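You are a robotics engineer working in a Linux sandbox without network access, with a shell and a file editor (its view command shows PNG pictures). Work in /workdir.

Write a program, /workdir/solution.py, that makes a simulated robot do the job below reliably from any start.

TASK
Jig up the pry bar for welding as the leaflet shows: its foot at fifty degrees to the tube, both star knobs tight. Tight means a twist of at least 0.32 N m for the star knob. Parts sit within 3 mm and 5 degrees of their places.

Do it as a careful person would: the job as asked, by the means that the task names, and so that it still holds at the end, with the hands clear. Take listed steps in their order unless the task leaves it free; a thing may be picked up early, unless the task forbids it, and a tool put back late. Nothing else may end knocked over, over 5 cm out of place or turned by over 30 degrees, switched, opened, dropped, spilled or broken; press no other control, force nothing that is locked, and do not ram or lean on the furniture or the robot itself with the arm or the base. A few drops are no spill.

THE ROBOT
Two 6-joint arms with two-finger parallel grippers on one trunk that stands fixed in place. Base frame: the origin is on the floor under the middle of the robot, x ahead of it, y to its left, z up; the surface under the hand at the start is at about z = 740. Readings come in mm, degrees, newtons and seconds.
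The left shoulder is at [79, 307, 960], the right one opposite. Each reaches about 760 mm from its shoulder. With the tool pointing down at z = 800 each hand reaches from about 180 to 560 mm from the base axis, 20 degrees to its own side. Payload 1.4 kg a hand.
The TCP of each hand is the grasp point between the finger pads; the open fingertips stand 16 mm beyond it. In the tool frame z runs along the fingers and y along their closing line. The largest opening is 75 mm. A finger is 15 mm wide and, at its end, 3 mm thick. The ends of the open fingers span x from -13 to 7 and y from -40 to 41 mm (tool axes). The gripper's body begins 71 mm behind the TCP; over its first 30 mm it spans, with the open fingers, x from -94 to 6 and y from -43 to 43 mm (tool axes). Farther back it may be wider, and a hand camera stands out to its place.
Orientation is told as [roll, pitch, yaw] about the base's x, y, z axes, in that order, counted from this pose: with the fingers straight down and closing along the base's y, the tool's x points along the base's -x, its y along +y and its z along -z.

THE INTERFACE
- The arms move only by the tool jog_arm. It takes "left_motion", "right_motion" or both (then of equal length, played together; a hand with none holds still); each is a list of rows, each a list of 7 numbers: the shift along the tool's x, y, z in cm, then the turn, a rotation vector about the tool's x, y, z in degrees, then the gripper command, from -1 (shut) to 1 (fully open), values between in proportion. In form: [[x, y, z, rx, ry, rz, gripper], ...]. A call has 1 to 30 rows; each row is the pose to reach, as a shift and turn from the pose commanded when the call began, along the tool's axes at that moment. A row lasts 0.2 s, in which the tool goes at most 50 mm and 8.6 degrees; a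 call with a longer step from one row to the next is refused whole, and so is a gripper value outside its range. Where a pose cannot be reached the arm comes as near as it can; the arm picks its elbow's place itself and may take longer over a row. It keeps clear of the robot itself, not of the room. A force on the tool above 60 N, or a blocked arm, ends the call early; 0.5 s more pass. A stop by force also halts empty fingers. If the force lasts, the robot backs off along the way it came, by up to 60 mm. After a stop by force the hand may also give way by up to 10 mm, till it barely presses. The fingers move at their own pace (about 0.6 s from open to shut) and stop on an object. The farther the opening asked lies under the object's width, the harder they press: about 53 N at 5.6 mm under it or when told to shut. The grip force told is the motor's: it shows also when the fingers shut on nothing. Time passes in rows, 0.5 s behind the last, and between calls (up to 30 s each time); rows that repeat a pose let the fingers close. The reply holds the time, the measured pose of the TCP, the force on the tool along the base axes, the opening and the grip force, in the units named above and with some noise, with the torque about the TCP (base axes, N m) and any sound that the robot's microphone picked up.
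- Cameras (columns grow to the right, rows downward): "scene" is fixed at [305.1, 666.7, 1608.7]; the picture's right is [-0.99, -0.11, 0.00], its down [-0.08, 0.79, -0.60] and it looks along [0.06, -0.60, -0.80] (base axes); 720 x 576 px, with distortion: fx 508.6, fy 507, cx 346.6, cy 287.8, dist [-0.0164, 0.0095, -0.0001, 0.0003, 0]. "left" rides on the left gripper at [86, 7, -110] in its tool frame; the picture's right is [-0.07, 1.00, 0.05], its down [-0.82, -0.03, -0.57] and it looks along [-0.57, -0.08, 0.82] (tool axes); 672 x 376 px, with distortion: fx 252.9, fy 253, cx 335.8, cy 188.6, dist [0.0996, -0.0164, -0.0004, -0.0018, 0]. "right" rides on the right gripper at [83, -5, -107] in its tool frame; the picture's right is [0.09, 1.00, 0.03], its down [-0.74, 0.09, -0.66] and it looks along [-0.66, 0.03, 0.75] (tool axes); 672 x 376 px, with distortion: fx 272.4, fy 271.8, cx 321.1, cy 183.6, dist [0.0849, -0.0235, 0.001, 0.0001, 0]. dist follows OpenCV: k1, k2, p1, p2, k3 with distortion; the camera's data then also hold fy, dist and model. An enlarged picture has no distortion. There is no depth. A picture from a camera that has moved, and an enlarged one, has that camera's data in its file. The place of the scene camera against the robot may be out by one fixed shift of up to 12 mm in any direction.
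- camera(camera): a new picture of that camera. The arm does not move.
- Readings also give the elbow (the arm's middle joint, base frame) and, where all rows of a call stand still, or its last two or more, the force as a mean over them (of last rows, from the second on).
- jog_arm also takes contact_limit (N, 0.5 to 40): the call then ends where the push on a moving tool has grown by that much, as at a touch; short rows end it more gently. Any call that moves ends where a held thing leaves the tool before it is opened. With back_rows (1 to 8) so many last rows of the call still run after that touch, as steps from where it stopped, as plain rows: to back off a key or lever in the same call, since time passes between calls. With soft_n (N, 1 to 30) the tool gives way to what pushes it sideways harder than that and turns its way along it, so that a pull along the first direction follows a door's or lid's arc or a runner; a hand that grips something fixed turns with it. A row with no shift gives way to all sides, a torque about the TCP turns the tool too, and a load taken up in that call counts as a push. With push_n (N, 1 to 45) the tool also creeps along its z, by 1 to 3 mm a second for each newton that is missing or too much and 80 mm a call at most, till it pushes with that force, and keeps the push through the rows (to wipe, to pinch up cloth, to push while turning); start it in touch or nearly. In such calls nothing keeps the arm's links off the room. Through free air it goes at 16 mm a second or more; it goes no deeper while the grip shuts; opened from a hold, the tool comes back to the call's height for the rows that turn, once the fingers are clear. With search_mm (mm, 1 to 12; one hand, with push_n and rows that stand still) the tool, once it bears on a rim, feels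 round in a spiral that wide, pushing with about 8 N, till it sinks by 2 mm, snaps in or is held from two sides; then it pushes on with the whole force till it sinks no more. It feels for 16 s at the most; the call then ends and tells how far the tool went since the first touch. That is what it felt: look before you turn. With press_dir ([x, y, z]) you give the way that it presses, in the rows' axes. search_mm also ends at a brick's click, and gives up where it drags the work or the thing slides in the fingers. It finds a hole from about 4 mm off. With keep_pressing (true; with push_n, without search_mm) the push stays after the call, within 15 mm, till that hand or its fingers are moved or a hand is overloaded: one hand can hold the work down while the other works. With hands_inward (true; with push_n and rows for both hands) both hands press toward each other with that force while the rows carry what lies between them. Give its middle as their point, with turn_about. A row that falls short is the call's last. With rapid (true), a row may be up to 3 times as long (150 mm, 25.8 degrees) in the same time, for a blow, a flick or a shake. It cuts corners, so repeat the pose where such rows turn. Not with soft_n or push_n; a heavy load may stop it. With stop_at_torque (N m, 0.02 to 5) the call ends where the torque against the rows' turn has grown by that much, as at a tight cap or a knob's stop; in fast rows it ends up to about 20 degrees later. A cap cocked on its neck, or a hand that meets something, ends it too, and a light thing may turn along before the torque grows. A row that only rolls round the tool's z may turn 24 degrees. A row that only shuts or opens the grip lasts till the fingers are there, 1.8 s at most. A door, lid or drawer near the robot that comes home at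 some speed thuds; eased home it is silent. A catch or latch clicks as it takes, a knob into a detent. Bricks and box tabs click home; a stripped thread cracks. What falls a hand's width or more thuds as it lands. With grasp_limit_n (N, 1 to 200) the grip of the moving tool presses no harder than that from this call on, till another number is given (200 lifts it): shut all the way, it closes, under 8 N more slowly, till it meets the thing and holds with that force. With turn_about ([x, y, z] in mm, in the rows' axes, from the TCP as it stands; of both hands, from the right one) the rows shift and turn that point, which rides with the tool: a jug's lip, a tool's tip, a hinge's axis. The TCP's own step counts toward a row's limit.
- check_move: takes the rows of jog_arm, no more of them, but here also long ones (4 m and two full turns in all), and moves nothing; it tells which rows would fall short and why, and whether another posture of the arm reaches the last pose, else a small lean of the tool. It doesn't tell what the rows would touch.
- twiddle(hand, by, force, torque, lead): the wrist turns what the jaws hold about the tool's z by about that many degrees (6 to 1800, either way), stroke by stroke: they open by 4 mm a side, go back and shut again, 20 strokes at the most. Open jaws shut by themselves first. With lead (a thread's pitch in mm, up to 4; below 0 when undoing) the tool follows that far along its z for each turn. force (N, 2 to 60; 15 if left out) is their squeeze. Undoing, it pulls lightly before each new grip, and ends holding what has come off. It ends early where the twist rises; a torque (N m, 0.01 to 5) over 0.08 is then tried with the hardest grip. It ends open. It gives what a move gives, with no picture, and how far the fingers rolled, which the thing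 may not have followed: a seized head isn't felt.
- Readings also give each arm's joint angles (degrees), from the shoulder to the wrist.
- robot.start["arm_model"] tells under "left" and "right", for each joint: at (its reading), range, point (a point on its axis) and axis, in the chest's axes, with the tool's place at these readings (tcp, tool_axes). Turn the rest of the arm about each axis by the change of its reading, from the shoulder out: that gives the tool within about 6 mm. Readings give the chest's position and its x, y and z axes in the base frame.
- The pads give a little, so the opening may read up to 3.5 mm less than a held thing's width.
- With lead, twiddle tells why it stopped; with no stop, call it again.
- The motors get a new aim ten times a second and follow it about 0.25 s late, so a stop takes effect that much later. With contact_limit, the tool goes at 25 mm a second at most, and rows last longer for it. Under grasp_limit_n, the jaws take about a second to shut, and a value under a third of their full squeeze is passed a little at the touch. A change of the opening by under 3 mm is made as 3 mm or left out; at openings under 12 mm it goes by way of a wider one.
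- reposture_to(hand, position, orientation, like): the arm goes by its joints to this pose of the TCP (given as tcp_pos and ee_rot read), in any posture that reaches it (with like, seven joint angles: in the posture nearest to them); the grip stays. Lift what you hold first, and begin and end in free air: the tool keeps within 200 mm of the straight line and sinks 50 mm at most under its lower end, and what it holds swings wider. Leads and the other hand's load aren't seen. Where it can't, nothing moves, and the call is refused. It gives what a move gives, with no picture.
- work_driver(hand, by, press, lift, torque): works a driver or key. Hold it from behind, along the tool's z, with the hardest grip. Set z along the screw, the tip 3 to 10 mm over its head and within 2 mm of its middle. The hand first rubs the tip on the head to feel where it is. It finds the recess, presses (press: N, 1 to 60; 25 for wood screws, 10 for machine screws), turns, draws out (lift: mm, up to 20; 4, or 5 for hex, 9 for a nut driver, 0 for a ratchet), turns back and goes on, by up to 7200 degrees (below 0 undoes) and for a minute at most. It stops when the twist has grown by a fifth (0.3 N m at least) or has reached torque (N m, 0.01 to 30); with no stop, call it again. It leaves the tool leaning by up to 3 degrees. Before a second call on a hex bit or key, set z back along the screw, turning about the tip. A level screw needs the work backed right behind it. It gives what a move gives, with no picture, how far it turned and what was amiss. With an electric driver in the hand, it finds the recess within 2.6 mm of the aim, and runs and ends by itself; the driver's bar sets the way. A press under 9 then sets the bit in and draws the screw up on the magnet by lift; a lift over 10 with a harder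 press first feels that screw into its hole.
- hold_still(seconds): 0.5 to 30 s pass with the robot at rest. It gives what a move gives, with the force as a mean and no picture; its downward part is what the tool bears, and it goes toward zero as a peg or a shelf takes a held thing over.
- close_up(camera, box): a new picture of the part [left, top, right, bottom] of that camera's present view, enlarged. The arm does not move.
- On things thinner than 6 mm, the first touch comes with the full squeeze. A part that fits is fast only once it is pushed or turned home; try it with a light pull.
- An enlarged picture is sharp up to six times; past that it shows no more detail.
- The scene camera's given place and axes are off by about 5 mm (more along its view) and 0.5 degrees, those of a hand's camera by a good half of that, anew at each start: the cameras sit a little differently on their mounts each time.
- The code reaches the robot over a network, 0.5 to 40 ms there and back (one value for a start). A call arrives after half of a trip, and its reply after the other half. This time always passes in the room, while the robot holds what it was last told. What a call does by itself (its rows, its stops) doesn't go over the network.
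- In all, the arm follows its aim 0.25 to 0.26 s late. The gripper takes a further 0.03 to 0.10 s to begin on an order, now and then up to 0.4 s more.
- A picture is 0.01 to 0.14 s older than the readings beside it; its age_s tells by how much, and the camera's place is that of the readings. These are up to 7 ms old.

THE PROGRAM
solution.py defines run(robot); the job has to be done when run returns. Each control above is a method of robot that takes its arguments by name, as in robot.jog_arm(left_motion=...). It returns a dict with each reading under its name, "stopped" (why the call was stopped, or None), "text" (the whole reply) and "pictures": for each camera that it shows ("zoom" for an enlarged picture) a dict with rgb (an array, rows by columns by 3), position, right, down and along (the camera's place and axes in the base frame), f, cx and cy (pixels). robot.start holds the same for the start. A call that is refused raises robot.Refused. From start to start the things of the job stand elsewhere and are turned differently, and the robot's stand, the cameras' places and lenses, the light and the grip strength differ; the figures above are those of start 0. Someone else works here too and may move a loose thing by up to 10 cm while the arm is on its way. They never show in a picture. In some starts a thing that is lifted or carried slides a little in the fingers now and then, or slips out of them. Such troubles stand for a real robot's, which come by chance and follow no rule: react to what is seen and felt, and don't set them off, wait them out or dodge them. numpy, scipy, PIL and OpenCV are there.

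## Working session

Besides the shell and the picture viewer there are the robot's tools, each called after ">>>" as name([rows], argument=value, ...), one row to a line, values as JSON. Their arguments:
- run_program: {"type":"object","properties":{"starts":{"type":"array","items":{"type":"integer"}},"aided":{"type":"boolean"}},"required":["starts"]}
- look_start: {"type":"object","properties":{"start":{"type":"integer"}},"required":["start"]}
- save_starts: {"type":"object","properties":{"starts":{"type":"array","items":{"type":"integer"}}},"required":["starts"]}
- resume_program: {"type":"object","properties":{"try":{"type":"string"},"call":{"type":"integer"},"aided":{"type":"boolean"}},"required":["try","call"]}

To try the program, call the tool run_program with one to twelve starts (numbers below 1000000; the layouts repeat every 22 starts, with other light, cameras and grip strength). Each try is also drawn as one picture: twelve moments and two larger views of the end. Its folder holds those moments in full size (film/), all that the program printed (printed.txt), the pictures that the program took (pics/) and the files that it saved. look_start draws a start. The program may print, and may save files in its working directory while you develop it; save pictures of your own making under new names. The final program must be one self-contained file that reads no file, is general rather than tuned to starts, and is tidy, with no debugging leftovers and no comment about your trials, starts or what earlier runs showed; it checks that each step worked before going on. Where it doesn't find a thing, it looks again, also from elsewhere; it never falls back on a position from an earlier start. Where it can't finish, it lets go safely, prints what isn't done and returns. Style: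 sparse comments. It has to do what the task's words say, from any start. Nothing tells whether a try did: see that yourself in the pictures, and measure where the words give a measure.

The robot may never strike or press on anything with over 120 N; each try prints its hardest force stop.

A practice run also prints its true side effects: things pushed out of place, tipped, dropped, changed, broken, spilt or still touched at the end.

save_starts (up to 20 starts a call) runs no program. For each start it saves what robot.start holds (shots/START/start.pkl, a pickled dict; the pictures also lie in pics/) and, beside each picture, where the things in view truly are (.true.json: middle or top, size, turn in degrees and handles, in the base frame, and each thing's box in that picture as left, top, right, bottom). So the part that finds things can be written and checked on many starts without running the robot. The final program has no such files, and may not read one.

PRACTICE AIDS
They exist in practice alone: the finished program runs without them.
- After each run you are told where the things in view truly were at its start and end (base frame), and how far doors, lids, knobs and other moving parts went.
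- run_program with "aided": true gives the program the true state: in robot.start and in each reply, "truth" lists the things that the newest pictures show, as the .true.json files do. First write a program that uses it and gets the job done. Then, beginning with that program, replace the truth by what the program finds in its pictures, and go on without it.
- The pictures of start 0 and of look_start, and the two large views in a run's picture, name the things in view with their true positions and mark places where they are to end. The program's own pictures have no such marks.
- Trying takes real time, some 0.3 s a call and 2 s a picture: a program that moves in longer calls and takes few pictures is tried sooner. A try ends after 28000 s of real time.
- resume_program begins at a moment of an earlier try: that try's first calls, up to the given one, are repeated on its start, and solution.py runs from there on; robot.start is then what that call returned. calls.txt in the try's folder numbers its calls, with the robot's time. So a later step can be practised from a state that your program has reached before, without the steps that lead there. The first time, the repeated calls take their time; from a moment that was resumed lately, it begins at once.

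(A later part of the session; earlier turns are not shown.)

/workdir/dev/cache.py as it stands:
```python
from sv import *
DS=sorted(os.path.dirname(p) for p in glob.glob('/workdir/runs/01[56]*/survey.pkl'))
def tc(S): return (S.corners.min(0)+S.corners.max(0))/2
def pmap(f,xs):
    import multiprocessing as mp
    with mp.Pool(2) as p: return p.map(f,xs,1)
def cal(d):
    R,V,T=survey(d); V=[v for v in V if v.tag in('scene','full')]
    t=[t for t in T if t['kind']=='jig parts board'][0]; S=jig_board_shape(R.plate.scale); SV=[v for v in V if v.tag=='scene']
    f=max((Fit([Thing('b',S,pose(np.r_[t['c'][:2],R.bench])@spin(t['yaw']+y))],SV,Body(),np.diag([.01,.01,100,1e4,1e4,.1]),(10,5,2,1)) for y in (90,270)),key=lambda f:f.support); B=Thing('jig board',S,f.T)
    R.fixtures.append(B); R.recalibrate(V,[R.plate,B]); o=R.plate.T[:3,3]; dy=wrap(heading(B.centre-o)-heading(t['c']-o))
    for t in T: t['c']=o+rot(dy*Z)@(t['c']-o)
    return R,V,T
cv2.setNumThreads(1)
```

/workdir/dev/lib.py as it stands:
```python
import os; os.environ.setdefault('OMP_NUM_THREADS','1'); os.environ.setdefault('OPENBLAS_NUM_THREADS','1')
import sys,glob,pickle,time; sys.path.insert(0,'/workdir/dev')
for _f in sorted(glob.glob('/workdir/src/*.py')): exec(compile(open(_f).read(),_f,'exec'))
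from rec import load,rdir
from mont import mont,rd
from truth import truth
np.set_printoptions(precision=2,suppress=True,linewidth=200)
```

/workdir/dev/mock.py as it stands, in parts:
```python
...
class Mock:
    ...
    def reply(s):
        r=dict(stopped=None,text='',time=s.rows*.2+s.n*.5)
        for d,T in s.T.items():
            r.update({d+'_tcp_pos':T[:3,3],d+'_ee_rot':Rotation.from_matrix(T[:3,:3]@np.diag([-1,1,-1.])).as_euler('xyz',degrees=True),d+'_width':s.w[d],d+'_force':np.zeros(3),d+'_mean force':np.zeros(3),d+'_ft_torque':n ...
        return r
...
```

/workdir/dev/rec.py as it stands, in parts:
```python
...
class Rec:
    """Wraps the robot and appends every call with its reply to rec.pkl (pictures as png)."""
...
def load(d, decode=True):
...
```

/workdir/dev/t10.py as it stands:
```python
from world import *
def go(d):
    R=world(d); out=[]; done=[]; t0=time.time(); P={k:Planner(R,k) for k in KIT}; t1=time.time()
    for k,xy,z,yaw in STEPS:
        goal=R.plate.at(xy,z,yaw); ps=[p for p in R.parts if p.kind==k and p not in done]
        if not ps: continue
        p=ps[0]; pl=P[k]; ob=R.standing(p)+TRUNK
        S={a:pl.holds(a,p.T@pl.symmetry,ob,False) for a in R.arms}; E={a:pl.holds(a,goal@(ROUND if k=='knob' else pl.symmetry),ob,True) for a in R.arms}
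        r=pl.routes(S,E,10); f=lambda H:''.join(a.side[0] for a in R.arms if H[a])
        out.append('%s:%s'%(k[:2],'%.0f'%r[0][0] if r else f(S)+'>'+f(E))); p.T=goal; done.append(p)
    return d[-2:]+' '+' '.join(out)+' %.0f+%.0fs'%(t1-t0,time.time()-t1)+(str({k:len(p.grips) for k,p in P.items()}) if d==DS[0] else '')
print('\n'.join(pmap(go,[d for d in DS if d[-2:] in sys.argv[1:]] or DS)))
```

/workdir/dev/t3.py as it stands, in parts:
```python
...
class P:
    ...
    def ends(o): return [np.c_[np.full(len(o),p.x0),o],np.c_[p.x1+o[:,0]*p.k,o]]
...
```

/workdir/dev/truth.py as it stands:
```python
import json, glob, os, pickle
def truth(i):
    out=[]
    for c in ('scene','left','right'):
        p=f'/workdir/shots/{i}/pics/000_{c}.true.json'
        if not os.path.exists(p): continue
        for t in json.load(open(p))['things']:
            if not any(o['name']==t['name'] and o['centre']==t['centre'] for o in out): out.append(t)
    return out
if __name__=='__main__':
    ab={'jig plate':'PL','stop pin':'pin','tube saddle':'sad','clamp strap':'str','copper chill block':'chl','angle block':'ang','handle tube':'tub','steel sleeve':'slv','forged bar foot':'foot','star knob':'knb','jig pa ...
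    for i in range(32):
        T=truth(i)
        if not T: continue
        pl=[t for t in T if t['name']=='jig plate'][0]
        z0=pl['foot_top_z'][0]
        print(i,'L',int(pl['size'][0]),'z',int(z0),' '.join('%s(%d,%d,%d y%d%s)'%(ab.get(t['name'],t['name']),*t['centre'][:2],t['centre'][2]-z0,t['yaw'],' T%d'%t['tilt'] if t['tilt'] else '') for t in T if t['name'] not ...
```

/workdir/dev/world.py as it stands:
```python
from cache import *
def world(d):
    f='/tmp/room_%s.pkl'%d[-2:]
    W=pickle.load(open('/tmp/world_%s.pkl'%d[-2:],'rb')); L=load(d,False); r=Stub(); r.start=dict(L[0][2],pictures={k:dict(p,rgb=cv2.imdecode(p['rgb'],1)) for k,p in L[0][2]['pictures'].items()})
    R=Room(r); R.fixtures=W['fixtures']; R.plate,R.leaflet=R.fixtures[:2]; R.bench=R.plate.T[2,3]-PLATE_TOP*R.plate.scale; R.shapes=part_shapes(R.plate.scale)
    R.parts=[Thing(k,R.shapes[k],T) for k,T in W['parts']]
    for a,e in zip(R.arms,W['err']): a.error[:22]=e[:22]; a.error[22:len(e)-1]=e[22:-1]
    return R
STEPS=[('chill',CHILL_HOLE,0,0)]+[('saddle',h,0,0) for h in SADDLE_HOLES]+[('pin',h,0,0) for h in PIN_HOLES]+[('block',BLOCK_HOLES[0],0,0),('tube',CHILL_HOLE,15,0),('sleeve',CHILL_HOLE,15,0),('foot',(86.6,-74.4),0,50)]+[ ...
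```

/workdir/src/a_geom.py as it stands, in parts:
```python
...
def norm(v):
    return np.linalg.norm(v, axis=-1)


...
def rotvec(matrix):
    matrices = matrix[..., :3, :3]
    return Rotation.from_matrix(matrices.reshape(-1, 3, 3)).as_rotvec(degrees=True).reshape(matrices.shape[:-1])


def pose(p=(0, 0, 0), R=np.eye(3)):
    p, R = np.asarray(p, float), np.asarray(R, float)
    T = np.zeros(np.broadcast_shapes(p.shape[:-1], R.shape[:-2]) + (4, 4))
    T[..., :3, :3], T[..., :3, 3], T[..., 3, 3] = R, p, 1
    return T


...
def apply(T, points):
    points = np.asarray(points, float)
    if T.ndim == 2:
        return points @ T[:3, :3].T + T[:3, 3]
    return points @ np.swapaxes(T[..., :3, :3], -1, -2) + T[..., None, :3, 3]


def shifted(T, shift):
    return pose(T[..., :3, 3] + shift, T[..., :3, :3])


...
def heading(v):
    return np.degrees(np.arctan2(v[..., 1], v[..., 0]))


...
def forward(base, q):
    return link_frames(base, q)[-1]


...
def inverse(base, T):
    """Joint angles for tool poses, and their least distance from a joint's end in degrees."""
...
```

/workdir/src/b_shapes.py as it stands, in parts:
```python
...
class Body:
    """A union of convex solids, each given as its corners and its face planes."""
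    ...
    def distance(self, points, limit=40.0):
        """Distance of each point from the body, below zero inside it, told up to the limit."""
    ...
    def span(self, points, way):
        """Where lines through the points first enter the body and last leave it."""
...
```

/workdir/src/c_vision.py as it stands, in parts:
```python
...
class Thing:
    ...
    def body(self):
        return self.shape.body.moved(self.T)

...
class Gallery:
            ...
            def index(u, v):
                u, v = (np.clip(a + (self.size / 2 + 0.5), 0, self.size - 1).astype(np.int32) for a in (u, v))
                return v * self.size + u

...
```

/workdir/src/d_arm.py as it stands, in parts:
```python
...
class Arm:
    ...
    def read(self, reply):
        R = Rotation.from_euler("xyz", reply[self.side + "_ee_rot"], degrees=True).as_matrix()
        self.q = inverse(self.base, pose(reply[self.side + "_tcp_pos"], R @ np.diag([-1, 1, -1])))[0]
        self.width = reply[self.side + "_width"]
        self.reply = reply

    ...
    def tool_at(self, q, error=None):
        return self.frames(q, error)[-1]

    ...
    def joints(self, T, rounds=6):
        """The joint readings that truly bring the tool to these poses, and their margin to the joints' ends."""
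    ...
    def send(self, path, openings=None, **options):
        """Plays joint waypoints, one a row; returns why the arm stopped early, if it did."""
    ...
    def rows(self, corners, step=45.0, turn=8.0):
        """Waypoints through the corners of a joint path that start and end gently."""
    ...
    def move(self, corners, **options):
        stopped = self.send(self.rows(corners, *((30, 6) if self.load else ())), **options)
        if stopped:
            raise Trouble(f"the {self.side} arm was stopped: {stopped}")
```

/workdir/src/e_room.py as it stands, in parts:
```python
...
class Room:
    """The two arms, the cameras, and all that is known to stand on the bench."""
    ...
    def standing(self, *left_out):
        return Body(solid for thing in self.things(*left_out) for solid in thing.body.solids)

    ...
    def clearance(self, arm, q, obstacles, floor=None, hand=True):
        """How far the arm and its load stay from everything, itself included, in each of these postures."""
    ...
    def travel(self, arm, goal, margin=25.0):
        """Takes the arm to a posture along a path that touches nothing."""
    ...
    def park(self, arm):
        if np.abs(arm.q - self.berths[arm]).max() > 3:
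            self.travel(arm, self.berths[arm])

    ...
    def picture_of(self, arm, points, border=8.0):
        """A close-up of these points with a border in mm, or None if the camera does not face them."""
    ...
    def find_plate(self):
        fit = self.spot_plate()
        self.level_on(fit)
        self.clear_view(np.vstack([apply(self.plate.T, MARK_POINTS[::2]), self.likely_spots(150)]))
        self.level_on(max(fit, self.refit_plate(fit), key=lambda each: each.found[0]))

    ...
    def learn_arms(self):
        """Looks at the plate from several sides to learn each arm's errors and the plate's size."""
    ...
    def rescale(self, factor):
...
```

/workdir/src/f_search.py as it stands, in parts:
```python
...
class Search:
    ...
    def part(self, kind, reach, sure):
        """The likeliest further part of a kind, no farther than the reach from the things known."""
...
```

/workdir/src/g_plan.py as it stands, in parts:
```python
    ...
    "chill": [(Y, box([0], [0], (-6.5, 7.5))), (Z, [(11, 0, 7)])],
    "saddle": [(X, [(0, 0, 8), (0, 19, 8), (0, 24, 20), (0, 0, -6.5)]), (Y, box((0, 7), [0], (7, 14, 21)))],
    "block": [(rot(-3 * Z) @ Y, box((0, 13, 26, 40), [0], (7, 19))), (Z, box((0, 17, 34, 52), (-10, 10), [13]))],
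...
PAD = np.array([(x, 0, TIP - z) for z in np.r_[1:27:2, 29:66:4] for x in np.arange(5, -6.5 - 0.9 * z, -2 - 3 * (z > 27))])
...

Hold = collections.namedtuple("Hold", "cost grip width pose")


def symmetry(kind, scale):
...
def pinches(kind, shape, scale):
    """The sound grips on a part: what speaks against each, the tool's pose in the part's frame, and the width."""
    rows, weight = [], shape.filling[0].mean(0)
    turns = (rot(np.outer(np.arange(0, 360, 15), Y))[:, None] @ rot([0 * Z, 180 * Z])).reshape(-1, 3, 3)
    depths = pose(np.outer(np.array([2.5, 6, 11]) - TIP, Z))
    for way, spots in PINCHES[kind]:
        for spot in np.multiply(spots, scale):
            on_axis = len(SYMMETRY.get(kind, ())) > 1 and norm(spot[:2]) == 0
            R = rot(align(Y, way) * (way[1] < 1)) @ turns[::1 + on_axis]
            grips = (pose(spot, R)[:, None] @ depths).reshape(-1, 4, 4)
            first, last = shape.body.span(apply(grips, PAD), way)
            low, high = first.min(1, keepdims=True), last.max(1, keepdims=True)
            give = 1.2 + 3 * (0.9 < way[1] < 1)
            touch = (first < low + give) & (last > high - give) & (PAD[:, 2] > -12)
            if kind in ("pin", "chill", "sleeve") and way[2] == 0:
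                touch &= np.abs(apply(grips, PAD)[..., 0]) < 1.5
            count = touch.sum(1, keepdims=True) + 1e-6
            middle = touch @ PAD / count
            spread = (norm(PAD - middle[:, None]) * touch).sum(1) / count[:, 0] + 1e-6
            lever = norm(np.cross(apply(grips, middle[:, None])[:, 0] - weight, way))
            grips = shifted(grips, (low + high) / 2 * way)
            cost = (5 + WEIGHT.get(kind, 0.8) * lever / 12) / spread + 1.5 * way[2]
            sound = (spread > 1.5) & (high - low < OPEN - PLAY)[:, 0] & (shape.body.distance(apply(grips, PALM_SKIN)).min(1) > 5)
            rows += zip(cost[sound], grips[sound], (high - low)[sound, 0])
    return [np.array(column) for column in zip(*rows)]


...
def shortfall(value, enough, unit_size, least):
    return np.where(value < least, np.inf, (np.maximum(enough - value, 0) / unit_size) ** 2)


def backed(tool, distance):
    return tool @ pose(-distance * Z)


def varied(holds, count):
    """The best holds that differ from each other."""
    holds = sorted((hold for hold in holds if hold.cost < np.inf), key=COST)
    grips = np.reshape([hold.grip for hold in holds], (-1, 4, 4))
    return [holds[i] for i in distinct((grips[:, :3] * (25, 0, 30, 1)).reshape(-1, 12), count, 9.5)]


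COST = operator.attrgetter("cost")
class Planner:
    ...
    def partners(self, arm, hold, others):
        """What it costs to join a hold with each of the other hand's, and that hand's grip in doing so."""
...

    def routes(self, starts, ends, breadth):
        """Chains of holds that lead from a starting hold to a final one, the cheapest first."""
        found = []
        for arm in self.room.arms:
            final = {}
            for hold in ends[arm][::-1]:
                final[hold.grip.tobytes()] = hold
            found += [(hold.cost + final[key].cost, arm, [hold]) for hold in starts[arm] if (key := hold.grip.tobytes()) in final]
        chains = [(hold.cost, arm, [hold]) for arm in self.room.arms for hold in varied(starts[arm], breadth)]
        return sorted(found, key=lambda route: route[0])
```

```bash
cd /workdir && python - <<'E'
p='src/g_plan.py'; s=open(p).read()
a=s.index('    def routes(')
s=s[:a]+'''    def meeting(self, arm, grip, other_grip):
        """A pose in the air, low over the work, at which both hands can have these grips on the part."""
        room, hands = self.room, ((arm, grip), (self.room.other(arm), other_grip))
        spots = room.rng.uniform((300, -150, room.bench + 90), (540, 200, room.bench + 280), (12000, 3))
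        R = Rotation.from_quat(room.rng.normal(size=(len(spots), 4))).as_matrix()
        poses = pose(spots - R @ self.shape.centre, R)
        for hand, held in hands:
            poses = poses[inverse(hand.base, poses @ held)[1] > 4]
        if not len(poses):
            return None
        q, margin = zip(*[hand.joints(np.array([poses @ held, backed(poses @ held, 60)]), 2) for hand, held in hands])
        centres = apply(poses, [self.shape.centre])[:, 0]
        cost = shortfall(np.min(margin, (0, 1)), 18, 8, 3) + centres[:, 2] / 60 + norm(centres - room.plate.centre) / 100
        cost += sum(np.maximum((poses @ held)[:, 2, 2], 0) for _, held in hands)
        obstacles = room.standing() + TRUNK
        for i in np.argsort(cost)[:min(80, np.isfinite(cost).sum())]:
            if obstacles.distance(apply(poses[i], self.shape.skin)).min() > 30 and all(
                    room.clearance(hand, q[k][:, i], obstacles).min() > 25
                    and room.clearance(hand, q[k][:, i], room.other(hand).body(q[1 - k][0, i]), hand=False).min() > 20
                    for k, (hand, _) in enumerate(hands)):
                return poses[i]
        return None

    def extended(self, route, others):
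        """The routes that go on from this one by handing the part over."""
        arm, hold = route.legs[-1]
        costs, grips = self.partners(arm, hold, others) if others else ((), ())
        return [Route(route.cost + cost + other.cost, route.legs + [(self.room.other(arm), other._replace(grip=grip))])
                for cost, grip, other in zip(costs, grips, others) if cost < np.inf]

    def routes(self, starts, ends):
        """Chains of holds that lead from a starting hold to a final one, the cheapest first."""
        found, chains = [], []
        for arm, holds in starts.items():
            final = {hold.grip.tobytes(): hold.cost for hold in ends[arm][::-1]}
            found += [Route(hold.cost + final.get(hold.grip.tobytes(), np.inf), [(arm, hold)]) for hold in holds]
            chains += [Route(hold.cost, [(arm, hold)]) for hold in varied(holds, 14)]
        finals = {arm: varied(holds, 40) for arm, holds in ends.items()}
        free = varied(map(Hold, self.costs, self.grips, self.widths, self.grips), 120)
        for _ in range(3):
            bound = min([chain.cost for chain in chains], default=np.inf) + 5
            yield from sorted((route for route in found if route.cost < bound), key=COST)[:6]
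            found = [route for route in found if route.cost >= bound]
            found += [route for chain in chains for route in self.extended(chain, finals[self.room.other(chain.legs[-1][0])])]
            yield from sorted((route for route in found if route.cost < bound + 6), key=COST)[:6]
            found = [route for route in found if route.cost >= bound + 6]
            longer = {id(route.legs[-1][1].pose): route for route in sorted(
                (route for chain in chains for route in self.extended(chain, free)), key=COST, reverse=True)}
            chains = sorted(longer.values(), key=COST)[:30]
        yield from sorted((route for route in found if route.cost < np.inf), key=COST)[:20]

    def route(self, starts, ends):
        """The cheapest route whose handovers can be reached, and the place of the first of them."""
        for route in self.routes(starts, ends):
            meetings = [self.meeting(arm, a.grip, b.grip) for (arm, a), (_, b) in zip(route.legs, route.legs[1:])]
            if all(meeting is not None for meeting in meetings):
                return route, meetings
        return None, None
'''
s=s.replace('''Hold = collections.namedtuple("Hold", "cost grip width pose")
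''','''Hold = collections.namedtuple("Hold", "cost grip width pose")
Route = collections.namedtuple("Route", "cost legs")
''')
s=s.replace('''(Y, box((0, 7), [0], (7, 14, 21)))],''','''(Y, box((0, 7), [0], (7, 14, 21))),
               (Y, box((-6, 0, 6), [24], [21]))],''')
s=s.replace('''            first, last = shape.body.span(apply(grips, PAD), way)
''','''            solids = shape.body.solids[:2] if kind == "saddle" and spot @ way > 20 else shape.body.solids
            first, last = Body(solids).span(apply(grips, PAD), way)
''')
open(p,'w').write(s)
p='dev/t10.py'; s=open(p).read()
s=s.replace("r=pl.routes(S,E,10);","r,m=pl.route(S,E);").replace("'%.0f'%r[0][0] if r","'%s%.0f'%(''.join(a.side[0] for a,_ in r.legs),r.cost) if r")
open(p,'w').write(s)
E
cd dev; time python t10.py
```

```text
44 ch:r6 sa:rl8 sa:r2 pi:r2 pi:l3 pi:r6 bl:rl9 tu:lr12 sl:l6 fo:l9 st:rlr11 st:rlr11 kn:l3 kn:l2 1+3s{'block': 2050, 'strap': 1086, 'saddle': 1455, 'pin': 266, 'tube': 819, 'knob': 252, 'chill': 226, 'foot': 1723, 'sleeve': 216}
46 ch:>lr sa:l4 sa:rl6 pi:l3 pi:l2 pi:r2 bl:rl9 tu:l4 sl:l4 fo:l7 st:rlrl17 st:rlrl17 kn:l2 kn:l2 1+4s
47 ch:r5 sa:l1 sa:l2 pi:l2 pi:l2 pi:l2 bl:r2 tu:l4 sl:l4 fo:l7 st:rlrl16 st:rlrl16 kn:l3 kn:l2 1+4s
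48 ch:r6 sa:rlrl15 sa:l4 pi:l2 pi:r2 pi:r3 bl:r4 tu:l5 sl:l4 fo:l10 st:rl8 st:r7 kn:l3 kn:l4 1+3s
49 ch:r6 sa:rlrl17 sa:r7 pi:l6 pi:l2 pi:r2 bl:r2 tu:l5 sl:l4 fo:l7 st:r> st:rlr13 kn:l6 kn:l2 1+4s
50 ch:l10 sa:l3 sa:l4 pi:l4 pi:l2 pi:rl9 bl:r12 tu:lrl13 sl:l4 fo:l5 st:lr> st:rl12 kn:l2 kn:l2 1+4s
51 ch:>lr sa:r8 sa:r4 pi:r12 pi:rl9 pi:rl9 bl:rlr14 tu:l5 sl:l4 fo:l11 st:rlrl17 st:r6 kn:l3 kn:l2 1+3s
52 ch:r4 sa:r2 sa:r2 pi:rl7 pi:r2 pi:rl8 bl:rlr12 tu:lrl13 sl:l4 fo:l10 st:r6 st:r2 kn:l3 kn:l6 1+4s
53 ch:r7 sa:rlrl16 sa:r5 pi:l6 pi:r2 pi:r2 bl:r5 tu:l5 sl:l4 fo:l9 st:rlrl17 st:rlrl16 kn:l3 kn:l2 1+4s
55 ch:r6 sa:r3 sa:r2 pi:rl11 pi:l3 pi:l2 bl:rl8 tu:lrl13 sl:l4 fo:l7 st:rlr11 st:rlr11 kn:l3 kn:l2 1+3s
54 ch:r11 sa:rl7 sa:r3 pi:r6 pi:r2 pi:r2 bl:rlrl27 tu:lr12 sl:l4 fo:l11 st:r11 st:r6 kn:l2 kn:l2 1+3s
56 ch:l4 sa:l3 sa:l2 pi:l3 pi:l2 pi:r2 bl:l2 tu:rl8 sl:r6 fo:l7 st:l4 st:l3 kn:l6 kn:r6 1+4s
57 ch:r7 sa:r7 sa:r4 pi:rl9 pi:r7 pi:r2 bl:r6 tu:l4 sl:l4 fo:lrl16 st:>lr st:r6 kn:l2 kn:>lr 1+3s
58 ch:r4 sa:rlr13 sa:rl6 pi:rl7 pi:r2 pi:rl11 bl:r2 tu:l4 sl:l5 fo:lrl17 st:rlrl16 st:r4 kn:l3 kn:l7 1+4s
59 ch:r9 sa:r5 sa:r3 pi:r2 pi:l6 pi:l2 bl:rlr17 tu:lrlr19 sl:l6 fo:l11 st:rlr11 st:rlr11 kn:l6 kn:l3 1+4s
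60 ch:r4 sa:l5 sa:l2 pi:l6 pi:r2 pi:r2 bl:rlr13 tu:l5 sl:l6 fo:l9 st:rlrl16 st:r11 kn:l6 kn:l3 1+4s
61 ch:r5 sa:r4 sa:rl6 pi:r6 pi:r2 pi:r7 bl:r2 tu:l5 sl:l4 fo:lrl16 st:r8 st:r4 kn:l2 kn:l2 1+3s
62 ch:r4 sa:l4 sa:r4 pi:rl11 pi:r7 pi:rl7 bl:r2 tu:l10 sl:lr8 fo:l9 st:rlrl17 st:rlrl17 kn:>l kn:l6 1+4s
64 ch:l9 sa:l7 sa:l2 pi:l6 pi:l2 pi:l2 bl:lrl14 tu:lrl13 sl:l4 fo:l10 st:r> st:l6 kn:l6 kn:l2 1+3s
65 ch:r6 sa:l2 sa:l3 pi:l2 pi:l2 pi:lr8 bl:r3 tu:l4 sl:l4 fo:l7 st:rlrl16 st:l7 kn:l2 1+4s
67 ch:r10 sa:l1 sa:r4 pi:l6 pi:r2 pi:r2 bl:r3 tu:l4 sl:l4 fo:>lr st:rlrl17 st:rlr16 kn:l2 kn:l2 1+4s
real	0m49.121s
user	1m31.736s
sys	0m3.796s
```

```bash
cd /workdir/dev && cat > t11.py <<'E'
from cache import *
for d in DS[:4]:
    L=load(d,False); st=L[0][2]
    for side,sg in(('left',1),('right',-1)):
        base=np.round(st['chest position'])+(60,300*sg,0)
        P=lambda r: pose(r[side+'_tcp_pos'],Rotation.from_euler('xyz',r[side+'_ee_rot'],degrees=True).as_matrix()@np.diag([-1,1,-1]))
        C=P(st); rows=[]
        for n,k,r in L[1:]:
            if n=='jog_arm' and side+'_motion' in k:
                m=np.array(k[side+'_motion']); Ts=C@pose(m[:,:3]*10,rot(m[:,3:6])); qs=inverse(base,np.concatenate([[C],Ts]))[0]; C=Ts[-1]
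                rows.append(np.r_[qs[-1]-inverse(base,P(r))[0],qs[-1]-qs[-2],gap(C,P(r))[0],r[side+'_force']])
        A=np.array(rows); S=np.sign(A[:,6:12]); c=np.array([np.polyfit(S[:,j],A[:,j],1) for j in range(6)])
        print(d[-2:],side[0],'fr',c[:,0],'bias',c[:,1],'res',(A[:,:6]-S*c[:,0]-c[:,1]).std(0),'mm %.1f %.1f'%(A[:,12].mean(),A[:,12].max()),A[:,13:].std(0))
print(L[-2][2]['text'][:900] if L[-2][0]=='jog_arm' else L[-1][2]['text'][:900]); print([t for _,_,r in L for t in r.get('truth',[]) if 'knob' in t['name']][0])
E
python t11.py; cat survey_solution.py; cat mock.py mont.py
```

```text
44 l fr [0.03 0.15 0.16 0.21 0.31 0.34] bias [ 0.08  0.04 -0.06 -0.1   0.02  0.04] res [0.09 0.11 0.23 0.25 0.18 0.16] mm 1.7 2.6 [4.04 3.41 1.1 ]
44 r fr [0.06 0.15 0.16 0.25 0.29 0.29] bias [-0.02  0.06 -0.06  0.   -0.01  0.07] res [0.13 0.19 0.27 0.27 0.18 0.2 ] mm 1.5 2.3 [4.23 2.49 1.6 ]
46 l fr [0.05 0.03 0.08 0.29 0.25 0.41] bias [-0.    0.07 -0.08 -0.07  0.03  0.09] res [0.22 0.24 0.35 0.4  0.19 0.32] mm 2.0 5.5 [2.66 2.48 1.43]
46 r fr [0.1  0.13 0.24 0.39 0.17 0.28] bias [ 0.    0.24 -0.45  0.36  0.01  0.04] res [0.14 0.32 0.7  0.35 0.23 0.23] mm 2.3 4.8 [4.28 3.81 2.02]
47 l fr [0.01 0.2  0.2  0.29 0.29 0.38] bias [ 0.07  0.04 -0.09  0.03  0.16  0.01] res [0.13 0.38 0.38 0.3  0.15 0.3 ] mm 1.7 4.0 [3.68 2.85 1.74]
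47 r fr [0.08 0.14 0.13 0.21 0.2  0.25] bias [-0.05  0.03 -0.06 -0.02 -0.   -0.03] res [0.12 0.21 0.44 0.32 0.2  0.19] mm 1.5 2.5 [5.35 4.54 1.83]
48 l fr [0.12 0.12 0.12 0.23 0.24 0.32] bias [ 0.06  0.05 -0.08  0.01 -0.07  0.02] res [0.24 0.42 0.87 0.48 0.22 0.25] mm 2.2 5.2 [4.53 2.61 1.42]
48 r fr [0.04 0.22 0.13 0.14 0.26 0.29] bias [ 0.07 -0.06  0.02 -0.03  0.06  0.01] res [0.13 0.3  0.54 0.36 0.21 0.2 ] mm 2.1 3.8 [4.03 2.29 1.5 ]
time: 162.1
left_tcp_pos: [162.4, 495.9, 1140.3]
left_ee_rot: [39.8, -28.7, -6.4]
left_force: [0.9, -0.3, 0.5]
left_ft_torque: [-0.06, -0.01, 0.05]
left_width: 75.0
left_gripper_force: 0.1
left_joint angles: [-53.9, -37.3, 0.0, 103.7, 66.1, 89.8, -49.6]
left_elbow: [-23.0, 187.1, 1169.9]
right_tcp_pos: [233.8, -325.8, 968.5]
right_ee_rot: [16.3, -13.5, -71.1]
right_force: [1.5, -0.9, 2.0]
right_ft_torque: [0.03, 0.07, 0.07]
right_width: 75.0
right_gripper_force: 0.0
right_joint angles: [-19.3, -36.7, 0.0, 133.3, 62.3, 90.1, 49.8]
right_elbow: [-70.0, -253.9, 1172.0]
right joints allow a turn about the tool's z of: [70.0, -190.0]
chest position: [0.0, -0.0, 960.0]
chest axes: [[1.0, 0.0, 0.0], [0.0, 1.0, 0.0], [0.0, 0.0, 1.0]]
{'name': 'star knob', 'centre': [630.0, 358.0, 771.0], 'size': [35.0, 35.0, 19.0], 'yaw': -42.0, 'tilt': 0, 'foot_top_z': [761.0, 781.0]}
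exec(open('/workdir/dev/lib.py').read())
from rec import Rec
def run(robot):
    robot=Rec(robot); log=open('log.txt','w',buffering=1); t0=time.time(); c0=time.process_time()
    def say(*a): print('%4d %4d %4d'%(time.time()-t0,time.process_time()-c0,robot.n),*a,file=log)
    R=Room(robot); out=[]
    pic=R.picture
    def picture(arm,frame):
        v=pic(arm,frame); out.append(dict(tag='finger' if tag=='cal' and len(arm.sightings)>last.get(arm,0) and len(arm.sightings)<=3 else tag,side=arm.side if arm else None,qs=[a.q for a in R.arms],ws=[a.width for a in R.arms],T=v.T,f=v.f,cx=v.middle[0]+.5,cy=v.middle[1]+.5,png=cv2.imencode('.png',v.rgb)[1]))
        if arm: last[arm]=len(arm.sightings)
        return v
    R.picture=picture; last={}
    tag='plate'; R.find_plate(); say('plate',R.plate.scale)
    tag='cal'; f=R.learn_arms(); say('factors',f,np.array(f)*R.plate.scale*400); R.rescale(np.mean(f))
    for a in R.arms: say(a.error)
    tag='survey'; R.survey()
    for v in out:
        if v['tag']=='survey': v['tag']='full' if v['side'] else 'scene'
    import resource
    say('done',resource.getrusage(0).ru_maxrss//1000)
    pickle.dump(dict(views=out,scene=R.scene.T,plate=(R.plate.T,R.plate.scale),leaflet=R.fixtures[1].T,lscale=R.leaflet.shape.corners[:,1].max()/224,arms=[dict(error=a.error,sightings=a.sightings) for a in R.arms]),open('survey.pkl','wb'))
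from lib import *
class Mock:
    """Kinematic stand-in for the robot (no pictures, no physics)."""
    class Refused(Exception): pass
    def __init__(s,i):
        s.start=pickle.load(open(f'/workdir/shots/{i}/start.pkl','rb')) if isinstance(i,int) else i; s.n=0; s.rows=0
        s.T={d:pose(s.start[d+'_tcp_pos'],Rotation.from_euler('xyz',s.start[d+'_ee_rot'],degrees=True).as_matrix()@np.diag([-1,1,-1.])) for d in ('left','right')}; s.w={'left':75,'right':75}
    def reply(s):
        r=dict(stopped=None,text='',time=s.rows*.2+s.n*.5)
        for d,T in s.T.items():
            r.update({d+'_tcp_pos':T[:3,3],d+'_ee_rot':Rotation.from_matrix(T[:3,:3]@np.diag([-1,1,-1.])).as_euler('xyz',degrees=True),d+'_width':s.w[d],d+'_force':np.zeros(3),d+'_mean force':np.zeros(3),d+'_ft_torque':np.zeros(3),d+'_gripper_force':0})
        return r
    def jog_arm(s,**k):
        s.n+=1
        for d in s.T:
            if d+'_motion' in k:
                m=np.array(k[d+'_motion']); D=np.concatenate([np.eye(4)[None],pose(m[:,:3]*10,rot(m[:,3:6]))]); a,b=gap(D[:-1],D[1:]); s.rows+=len(m)
                assert len(m)<=30 and a.max()<=50 and b.max()<=8.6,(a.max(),b.max())
                s.T[d]=s.T[d]@D[-1]; s.w[d]=37.5*(m[-1,6]+1)
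        return s.reply()
import sys, numpy as np, cv2, pickle
def mont(imgs, cols, path, scale=1.0):
    h = max(i.shape[0] for i in imgs); w = max(i.shape[1] for i in imgs)
    rows = (len(imgs)+cols-1)//cols
    M = np.zeros((rows*h, cols*w, 3), np.uint8)
    for k, i in enumerate(imgs):
        if i.ndim == 2: i = np.dstack([i]*3)
        M[(k//cols)*h:(k//cols)*h+i.shape[0], (k%cols)*w:(k%cols)*w+i.shape[1]] = i
    if scale != 1: M = cv2.resize(M, None, fx=scale, fy=scale, interpolation=cv2.INTER_AREA if scale<1 else cv2.INTER_CUBIC)
    cv2.imwrite(path, M[..., ::-1])
def rd(p): return cv2.imread(p)[..., ::-1].copy()
if __name__ == '__main__':
    out, cols, scale = sys.argv[1], int(sys.argv[2]), float(sys.argv[3])
    mont([rd(p) for p in sys.argv[4:]], cols, out, scale)
```

```bash
cd /workdir && cat > solution.py <<'E'
exec(open('/workdir/dev/lib.py').read())
from rec import Rec
def run(robot):
    robot=Rec(robot); log=open('log.txt','w',buffering=1)
    def say(*a): print(*a,file=log)
    a=Arm(robot,'right'); rng=np.random.default_rng(0)
    T=pose((480,-150,920),rot(-20*Y)@np.diag([-1,1,-1.])); q0=inverse(a.base,T)[0]
    say('start resid',a.q-np.array(robot.start['right_joint angles'])[[0,1,3,4,5,6]]+(0,0,0,0,90,0))
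    a.move([q0]); say('arr',a.aim-a.q)
    for s in (.5,1,4): a.read(robot.hold_still(seconds=s)); say('hold',s,a.aim-a.q)
    for d in list(np.arange(.1,.85,.1))+list(np.arange(.7,-.85,-.15)):
        a.send(q0+d*np.array([.5,.5,.5,1,1,1])); say('%.2f'%d,a.aim-a.q,a.q-q0)
    D=np.array([.08,.15,.16,.25,.27,.33])
    for rep in (1,2):
      for k in range(4):
        t=q0+rng.normal(0,.8,6); amp=np.repeat(np.linspace(2.2,.4,8)*(-1)**np.arange(8),rep)
        a.send(np.vstack([t+amp[:,None]*D*(1,1,-1,1,1,1),t])); say('dither',rep,t-a.q,gap(forward(a.base,t),forward(a.base,a.q))[0].round(2))
    def probe(tag):
        q=a.q; say(tag,a.reply['stopped'],[l for l in a.reply['text'].split('\n') if not l.startswith(('left_','right_','chest'))],forward(a.base,a.q)[:3,3]); a.aim=q
        amp=np.repeat(np.linspace(2.2,.4,8)*(-1)**np.arange(8),2); a.send(np.vstack([q+amp[:,None]*D*(1,1,-1,1,1,1),q])); say('  then',q-a.q,forward(a.base,a.q)[:3,3])
    say(forward(a.base,a.aim)[:3,3])
    a.send([a.aim]*3,push_n=8); probe('push')
    a.send([a.aim]*3,push_n=8,press_dir=(forward(a.base,a.aim)[:3,:3].T@-Z).tolist()); probe('pushdir')
    a.read(robot.twiddle(hand='right',by=200,lead=1.25)); probe('twiddle')
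E
```

```text
(no output)
```

>>> run_program(starts=[0,1], aided=true)

```text
start 0: the program ran to its end; ended at 69 s after 37 calls; force stops 0; side effects: none; picture: runs/018_start0/film.png
truly, at the start (base frame, mm): jig plate middle [490.0, 9.0, 779.0], turned 76.0 degrees; stop pin middle [278.0, -227.0, 766.0], turned 38.0 degrees; stop pin middle [255.0, -164.0, 761.0], turned 89.0 degrees; stop pin middle [352.0, -348.0, 766.0], turned -167.0 degrees; tube saddle middle [217.0, -204.0, 759.0], turned -104.0 degrees; clamp strap middle [459.0, -308.0, 775.0], turned -95.0 degrees; tube saddle middle [436.0, -245.0, 764.0], turned 85.0 degrees; clamp strap middle [454.0, -368.0, 775.0], turned -95.0 degrees; copper chill block middle [510.0, -251.0, 758.0], turned -118.0 degrees; angle block middle [189.0, -394.0, 759.0], turned -65.0 degrees; handle tube middle [562.0, 425.0, 775.0], turned 173.0 degrees; steel sleeve middle [521.0, 291.0, 769.0], turned -20.0 degrees; forged bar foot middle [484.0, 381.0, 773.0], turned 160.0 degrees; star knob middle [568.0, 313.0, 763.0], turned 143.0 degrees; star knob middle [658.0, 273.0, 763.0], turned -41.0 degrees; jig parts board middle [389.0, -302.0, 765.0], turned -95.0 degrees
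truly, at the end (base frame, mm): jig plate middle [490.0, 9.0, 779.0], turned 76.0 degrees; stop pin middle [278.0, -227.0, 766.0], turned 38.0 degrees; stop pin middle [255.0, -164.0, 761.0], turned 89.0 degrees; stop pin middle [352.0, -348.0, 766.0], turned -167.0 degrees; tube saddle middle [217.0, -204.0, 759.0], turned -104.0 degrees; clamp strap middle [459.0, -308.0, 775.0], turned -95.0 degrees; tube saddle middle [436.0, -245.0, 764.0], turned 85.0 degrees; clamp strap middle [454.0, -368.0, 775.0], turned -95.0 degrees; copper chill block middle [510.0, -251.0, 758.0], turned -118.0 degrees; angle block middle [189.0, -394.0, 759.0], turned -65.0 degrees; handle tube middle [562.0, 425.0, 775.0], turned 173.0 degrees; steel sleeve middle [521.0, 291.0, 769.0], turned -20.0 degrees; forged bar foot middle [484.0, 381.0, 773.0], turned 160.0 degrees; star knob middle [568.0, 313.0, 763.0], turned 143.0 degrees; star knob middle [658.0, 273.0, 763.0], turned -41.0 degrees; jig parts board middle [389.0, -302.0, 765.0], turned -95.0 degrees

start 1: the program ran to its end; ended at 68 s after 37 calls; force stops 0; side effects: none; picture: runs/018_start1/film.png
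truly, at the start (base frame, mm): jig plate middle [433.0, 182.0, 788.0], turned -79.0 degrees; stop pin middle [404.0, -94.0, 774.0], turned 9.0 degrees; stop pin middle [341.0, -161.0, 769.0], turned -157.0 degrees; stop pin middle [368.0, -276.0, 769.0], turned 72.0 degrees; tube saddle middle [335.0, -74.0, 767.0], turned -77.0 degrees; clamp strap middle [611.0, -135.0, 783.0], turned -82.0 degrees; tube saddle middle [572.0, -76.0, 772.0], turned 98.0 degrees; clamp strap middle [670.0, -185.0, 769.0], turned -116.0 degrees; copper chill block middle [651.0, -65.0, 766.0], turned 139.0 degrees; angle block middle [502.0, -202.0, 771.0], turned -82.0 degrees; handle tube middle [354.0, 560.0, 781.0], turned -169.0 degrees; steel sleeve middle [363.0, 480.0, 776.0], turned -118.0 degrees; forged bar foot middle [249.0, 342.0, 777.0], turned -115.0 degrees; star knob middle [412.0, 443.0, 769.0], turned 125.0 degrees; star knob middle [495.0, 507.0, 769.0], turned -21.0 degrees; bar parts board middle [372.0, 497.0, 759.0], turned -71.0 degrees
truly, at the end (base frame, mm): jig plate middle [433.0, 182.0, 788.0], turned -79.0 degrees; stop pin middle [404.0, -94.0, 774.0], turned 9.0 degrees; stop pin middle [341.0, -161.0, 769.0], turned -157.0 degrees; stop pin middle [368.0, -276.0, 769.0], turned 72.0 degrees; tube saddle middle [335.0, -74.0, 767.0], turned -77.0 degrees; clamp strap middle [611.0, -135.0, 783.0], turned -82.0 degrees; tube saddle middle [572.0, -76.0, 772.0], turned 98.0 degrees; clamp strap middle [670.0, -185.0, 769.0], turned -116.0 degrees; copper chill block middle [651.0, -65.0, 766.0], turned 139.0 degrees; angle block middle [502.0, -202.0, 771.0], turned -82.0 degrees; handle tube middle [354.0, 560.0, 781.0], turned -169.0 degrees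; steel sleeve middle [363.0, 480.0, 776.0], turned -118.0 degrees; forged bar foot middle [249.0, 342.0, 777.0], turned -115.0 degrees; star knob middle [412.0, 443.0, 769.0], turned 125.0 degrees; star knob middle [495.0, 507.0, 769.0], turned -21.0 degrees; jig parts board middle [537.0, -146.0, 773.0], turned -82.0 degrees
```

```bash
cd /workdir && cat runs/018_start0/log.txt; grep -v '^-\?0\.' runs/018_start1/log.txt | head -12
```

```text
start resid [0.09 0.04 0.   0.02 0.05 0.09]
arr [ 0.39  0.35 -0.31 -0.15  0.64  0.73]
hold 0.5 [ 0.39  0.38 -0.32 -0.16  0.63  0.73]
hold 1 [ 0.39  0.38 -0.32 -0.16  0.63  0.73]
hold 4 [ 0.39  0.38 -0.32 -0.16  0.63  0.73]
0.10 [ 0.33 -0.12  0.56 -0.34  0.45  0.64] [-0.28  0.17 -0.51  0.44 -0.35 -0.54]
0.20 [ 0.32 -0.04  0.33 -0.17  0.59  0.65] [-0.22  0.14 -0.23  0.37 -0.39 -0.45]
0.30 [ 0.04  0.06 -0.02 -0.01  0.21  0.32] [ 0.11  0.09  0.17  0.31  0.09 -0.02]
0.40 [ 0.13  0.09 -0.13  0.1   0.39  0.44] [ 0.07  0.11  0.33  0.3   0.01 -0.04]
0.50 [ 0.18  0.16 -0.14  0.23  0.49  0.25] [0.07 0.09 0.39 0.27 0.01 0.25]
0.60 [ 0.1   0.12 -0.33  0.3   0.21  0.09] [0.2  0.18 0.63 0.3  0.39 0.51]
0.70 [ 0.17  0.25 -0.54  0.51  0.38  0.29] [0.18 0.1  0.89 0.19 0.32 0.41]
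0.80 [ 0.1   0.05 -0.06  0.19  0.13  0.06] [0.3  0.35 0.46 0.61 0.67 0.74]
0.70 [ 0.06 -0.1   0.06 -0.11 -0.02 -0.04] [0.29 0.45 0.29 0.81 0.72 0.74]
0.55 [ 0.04 -0.16  0.21 -0.24 -0.07  0.08] [0.24 0.44 0.06 0.79 0.62 0.47]
0.40 [ 0.1  -0.17 -0.03 -0.17 -0.18 -0.11] [0.1  0.37 0.23 0.57 0.58 0.51]
0.25 [ 0.01  0.03 -0.45  0.15 -0.09 -0.04] [0.11 0.09 0.57 0.1  0.34 0.29]
0.10 [-0.02 -0.18  0.25 -0.17 -0.17 -0.1 ] [ 0.07  0.23 -0.2   0.27  0.27  0.2 ]
-0.05 [-0.05  0.21 -0.73  0.36 -0.22 -0.27] [ 0.02 -0.24  0.7  -0.41  0.17  0.22]
-0.20 [ 0.08  0.24 -0.77  0.49 -0.08 -0.08] [-0.18 -0.34  0.67 -0.69 -0.12 -0.12]
-0.35 [-0.03  0.16 -0.62  0.3  -0.31 -0.24] [-0.14 -0.34  0.44 -0.65 -0.04 -0.11]
-0.50 [-0.02  0.25 -0.8   0.41 -0.18 -0.18] [-0.23 -0.5   0.55 -0.91 -0.32 -0.32]
-0.65 [-0.08  0.1  -0.27  0.17 -0.3  -0.36] [-0.24 -0.43 -0.05 -0.82 -0.35 -0.29]
-0.80 [ 0.02  0.17 -0.5   0.18  0.03 -0.23] [-0.42 -0.57  0.1  -0.98 -0.83 -0.57]
dither 1 [ 0.08  0.17 -0.46  0.33  0.11  0.12] 1.14
dither 1 [ 0.11  0.16 -0.01 -0.1   0.14  0.1 ] 1.22
dither 1 [-0.01  0.19 -0.2   0.04  0.09 -0.09] 0.86
dither 1 [ 0.03  0.12 -0.3   0.04 -0.03  0.15] 1.35
dither 2 [ 0.04  0.06  0.12 -0.01  0.02 -0.1 ] 1.19
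dither 2 [ 0.07  0.26 -0.51  0.41  0.22 -0.11] 0.64
dither 2 [ 0.03  0.19 -0.43  0.09  0.04  0.  ] 1.61
dither 2 [-0.02  0.29 -0.47  0.41 -0.07 -0.08] 0.24
[ 477.94 -144.25  914.57]
push None ['time: 49.3', "right joints allow a turn about the tool's z of: [100.0, -140.0]"] [ 480.5 -144.7  906.5]
  then [ 0.04 -0.4   0.19  0.08  0.21  0.4 ] [ 481.2 -144.4  904.5]
pushdir None ['time: 54.4', "right joints allow a turn about the tool's z of: [100.0, -140.0]"] [ 480.1 -144.9  895.8]
  then [-0.02 -0.   -0.25  0.29  0.09 -0.02] [ 479.9 -144.5  894.7]
twiddle the jaws are shut, and hold nothing ['time: 64.9', 'fingers rolled: 0.0', 'strokes: 0', 'stopped: the jaws are shut, and hold nothing'] [ 480.1 -144.9  894.6]
  then [-0.02 -0.15  0.22 -0.17 -0.26 -0.22] [ 480.5 -145.2  894.5]
start resid [-0.01 -0.02  0.    0.01  0.05 -0.01]
arr [-0.19  0.33 -0.52  0.01  0.38 -0.29]
hold 0.5 [-0.17  0.31 -0.55  0.14  0.32 -0.36]
hold 1 [-0.17  0.31 -0.55  0.14  0.32 -0.36]
hold 4 [-0.17  0.31 -0.55  0.14  0.32 -0.36]
dither 1 [ 0.04  0.06 -0.13  0.09  0.07 -0.01] 0.26
dither 1 [ 0.06  0.08 -0.16  0.08 -0.   -0.05] 0.57
dither 1 [-0.06 -0.1   0.31 -0.27 -0.14  0.05] 0.72
dither 1 [-0.02  0.04 -0.36  0.18 -0.04  0.11] 1.63
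dither 2 [-0.07  0.04 -0.1   0.    0.02 -0.05] 0.8
dither 2 [-0.01  0.18 -0.48  0.23  0.2   0.16] 1.58
dither 2 [ 0.03  0.04  0.03 -0.31  0.05 -0.11] 1.15
```

```bash
cd /workdir/dev && cat > t11.py <<'E'
from cache import *
L=load('/workdir/runs/018_start0',False); st=L[0][2]; side='right'
base=np.round(st['chest position'])+(60,-300,0)
P=lambda r: pose(r[side+'_tcp_pos'],Rotation.from_euler('xyz',r[side+'_ee_rot'],degrees=True).as_matrix()@np.diag([-1,1,-1]))
C=P(st)
for n,k,r in L[1:20]:
    if n=='jog_arm': m=np.array(k[side+'_motion']); C=(C@pose(m[:,:3]*10,rot(m[:,3:6])))[-1]
    print(r['time'],r[side+'_ee_rot'],(C-P(r))[:3,3],rotvec(inv(P(r))@C),inverse(base,P(r))[0]-np.array(r['right_joint angles'])[[0,1,3,4,5,6]]+(0,0,0,0,90,0))
E
python t11.py
```

```text
1.6 [0.3, -19.7, 0.4] [ 1.3  2.3 -0.9] [ 0.44 -0.3   0.38] [ 0.06 -0.03  0.15 -0.16 -0.01 -0.02]
2.6 [0.3, -19.7, 0.4] [ 1.4  2.3 -1. ] [ 0.44 -0.3   0.38] [ 0.06 -0.05  0.17 -0.15  0.1  -0.01]
4.2 [0.3, -19.7, 0.4] [ 1.4  2.3 -1. ] [ 0.44 -0.3   0.38] [ 0.06 -0.05  0.17 -0.15  0.1  -0.01]
8.7 [0.3, -19.7, 0.4] [ 1.4  2.3 -1. ] [ 0.44 -0.3   0.38] [ 0.06 -0.05  0.17 -0.15  0.1  -0.01]
9.5 [0.1, -19.8, 0.3] [-1.48  1.33 -1.68] [ 0.34 -0.05  0.31] [-0.04 -0.01 -0.07  0.03 -0.02 -0.03]
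10.2 [0.1, -19.6, 0.3] [-0.96  0.96 -1.16] [ 0.49 -0.09  0.34] [-0.07 -0.03  0.02 -0.04 -0.06 -0.04]
10.9 [-0.3, -19.5, 0.2] [ 0.16 -0.02 -0.33] [ 0.2  -0.04  0.28] [ 0.06  0.01  0.01 -0.    0.02 -0.01]
11.7 [-0.3, -19.3, 0.2] [ 0.18  0.31 -0.01] [ 0.34 -0.08  0.31] [ 0.01  0.03 -0.02 -0.01 -0.06 -0.03]
12.4 [-0.2, -19.3, -0.1] [-0.4   0.03 -0.58] [0.48 0.07 0.05] [ 0.01 -0.09  0.03 -0.04 -0.06  0.06]
13.2 [-0.6, -19.1, -0.2] [0.12 0.25 0.56] [ 0.2   0.02 -0.01] [-0.05  0.   -0.03 -0.01  0.02  0.02]
13.9 [-0.6, -19.0, -0.1] [0.14 0.47 0.59] [0.37 0.07 0.11] [-0.07  0.02  0.03 -0.02 -0.05 -0.08]
14.8 [-0.9, -18.9, -0.3] [-0.64  0.19 -0.17] [ 0.15  0.12 -0.05] [-0.05 -0.03  0.1  -0.1  -0.   -0.05]
15.5 [-1.0, -18.8, -0.3] [0.04 0.57 0.49] [-0.09 -0.13 -0.08] [ 0.03 -0.02  0.03 -0.   -0.05 -0.05]
16.3 [-0.9, -19.0, -0.1] [-0.04  0.59  0.29] [-0.14 -0.16  0.07] [-0.02  0.06  0.01 -0.02 -0.05 -0.12]
17.1 [-0.8, -19.1, -0.3] [0.48 1.51 1.49] [-0.33 -0.29 -0.16] [ 0.04  0.09 -0.12  0.06  0.01  0.03]
17.8 [-0.5, -19.4, -0.1] [1.2  0.82 1.9 ] [-0.18 -0.22 -0.02] [ 0.06  0.02  0.12 -0.11  0.07  0.  ]
18.6 [-0.3, -19.8, -0.1] [-0.38  0.13  0.22] [-0.19 -0.05 -0.06] [ 0.02  0.06 -0.05 -0.04  0.   -0.09]
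19.3 [-0.1, -20.0, -0.2] [1.54 0.63 1.84] [-0.24 -0.08 -0.2 ] [-0.03 -0.01  0.05 -0.02 -0.   -0.07]
20.1 [0.2, -20.3, -0.1] [0.95 1.24 1.77] [-0.12 -0.01 -0.15] [-0.04 -0.01  0.01 -0.1   0.01 -0.01]
```

```bash
cd /workdir && cat > solution.py <<'E'
exec(open('/workdir/dev/lib.py').read())
from rec import Rec
def run(robot):
    robot=Rec(robot); R=Room(robot); R.find_plate(); R.rescale(np.mean(R.learn_arms())); out=[]; rng=np.random.default_rng(0)
    for a in R.arms:
        p=R.plate.at((60,-30),45)[:3,3]; h=heading(p-a.base); T=pose(p,rot(h*Z)@rot(-20*Y)@np.diag([-1,1,-1.]))
        R.travel(a,a.joints(T)[0]); C=forward(a.base,a.aim)
        def go(tag,ds):
            a.send(inverse(a.base,shifted(C,np.array(ds,float)))[0]); q=a.q
            v=R.picture_of(a,apply(R.plate.T,MARK_POINTS*R.plate.scale),5); f=Fit([R.plate],[v],R.standing(),(5,2),(4,2,1,1))
            out.append((a.side,tag,a.tool_at(a.aim),a.tool_at(q),a.tool,inv(f.motion)@a.tool,a.aim,a.q,a.joints(inv(f.motion)@a.tool)[0]))
        for k in range(6): go('same',[0*X])
        for w in (X,Y,Z):
            for d in list(np.arange(.5,3.1,.5))+list(np.arange(2.5,-.1,-.5)): go('step',[d*w])
        for k in range(8): go('down',[z*Z for z in (10,20,20,20,15,10,5,0)])
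        for k in range(8):
            d=rng.normal(0,3,3); go('far',[d]); go('circ',[(3.-i/6)*np.array([np.cos(i*1.05),np.sin(i*1.05),0]) for i in range(19)])
        R.park(a)
    pickle.dump(out,open('fine.pkl','wb'))
E
```

```text
(no output)
```

>>> run_program(starts=[0], aided=true)

```text
start 0: the program ran to its end; ended at 288 s after 318 calls; force stops 0; side effects: none; picture: runs/019_start0/film.png
truly, at the start (base frame, mm): jig plate middle [490.0, 9.0, 779.0], turned 76.0 degrees; stop pin middle [278.0, -227.0, 766.0], turned 38.0 degrees; stop pin middle [255.0, -164.0, 761.0], turned 89.0 degrees; stop pin middle [352.0, -348.0, 766.0], turned -167.0 degrees; tube saddle middle [217.0, -204.0, 759.0], turned -104.0 degrees; clamp strap middle [459.0, -308.0, 775.0], turned -95.0 degrees; tube saddle middle [436.0, -245.0, 764.0], turned 85.0 degrees; clamp strap middle [454.0, -368.0, 775.0], turned -95.0 degrees; copper chill block middle [510.0, -251.0, 758.0], turned -118.0 degrees; angle block middle [189.0, -394.0, 759.0], turned -65.0 degrees; handle tube middle [562.0, 425.0, 775.0], turned 173.0 degrees; steel sleeve middle [521.0, 291.0, 769.0], turned -20.0 degrees; forged bar foot middle [484.0, 381.0, 773.0], turned 160.0 degrees; star knob middle [568.0, 313.0, 763.0], turned 143.0 degrees; star knob middle [658.0, 273.0, 763.0], turned -41.0 degrees; jig parts board middle [389.0, -302.0, 765.0], turned -95.0 degrees
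truly, at the end (base frame, mm): jig plate middle [490.0, 9.0, 779.0], turned 76.0 degrees; stop pin middle [278.0, -227.0, 766.0], turned 38.0 degrees; stop pin middle [255.0, -164.0, 761.0], turned 89.0 degrees; stop pin middle [352.0, -348.0, 766.0], turned -167.0 degrees; tube saddle middle [217.0, -204.0, 759.0], turned -104.0 degrees; clamp strap middle [459.0, -308.0, 775.0], turned -95.0 degrees; tube saddle middle [436.0, -245.0, 764.0], turned 85.0 degrees; clamp strap middle [454.0, -368.0, 775.0], turned -95.0 degrees; copper chill block middle [510.0, -251.0, 758.0], turned -118.0 degrees; angle block middle [189.0, -394.0, 759.0], turned -65.0 degrees; handle tube middle [562.0, 425.0, 775.0], turned 173.0 degrees; steel sleeve middle [521.0, 291.0, 769.0], turned -20.0 degrees; forged bar foot middle [484.0, 381.0, 773.0], turned 160.0 degrees; star knob middle [568.0, 313.0, 763.0], turned 143.0 degrees; star knob middle [658.0, 273.0, 763.0], turned -41.0 degrees; jig parts board middle [389.0, -302.0, 765.0], turned -95.0 degrees
```

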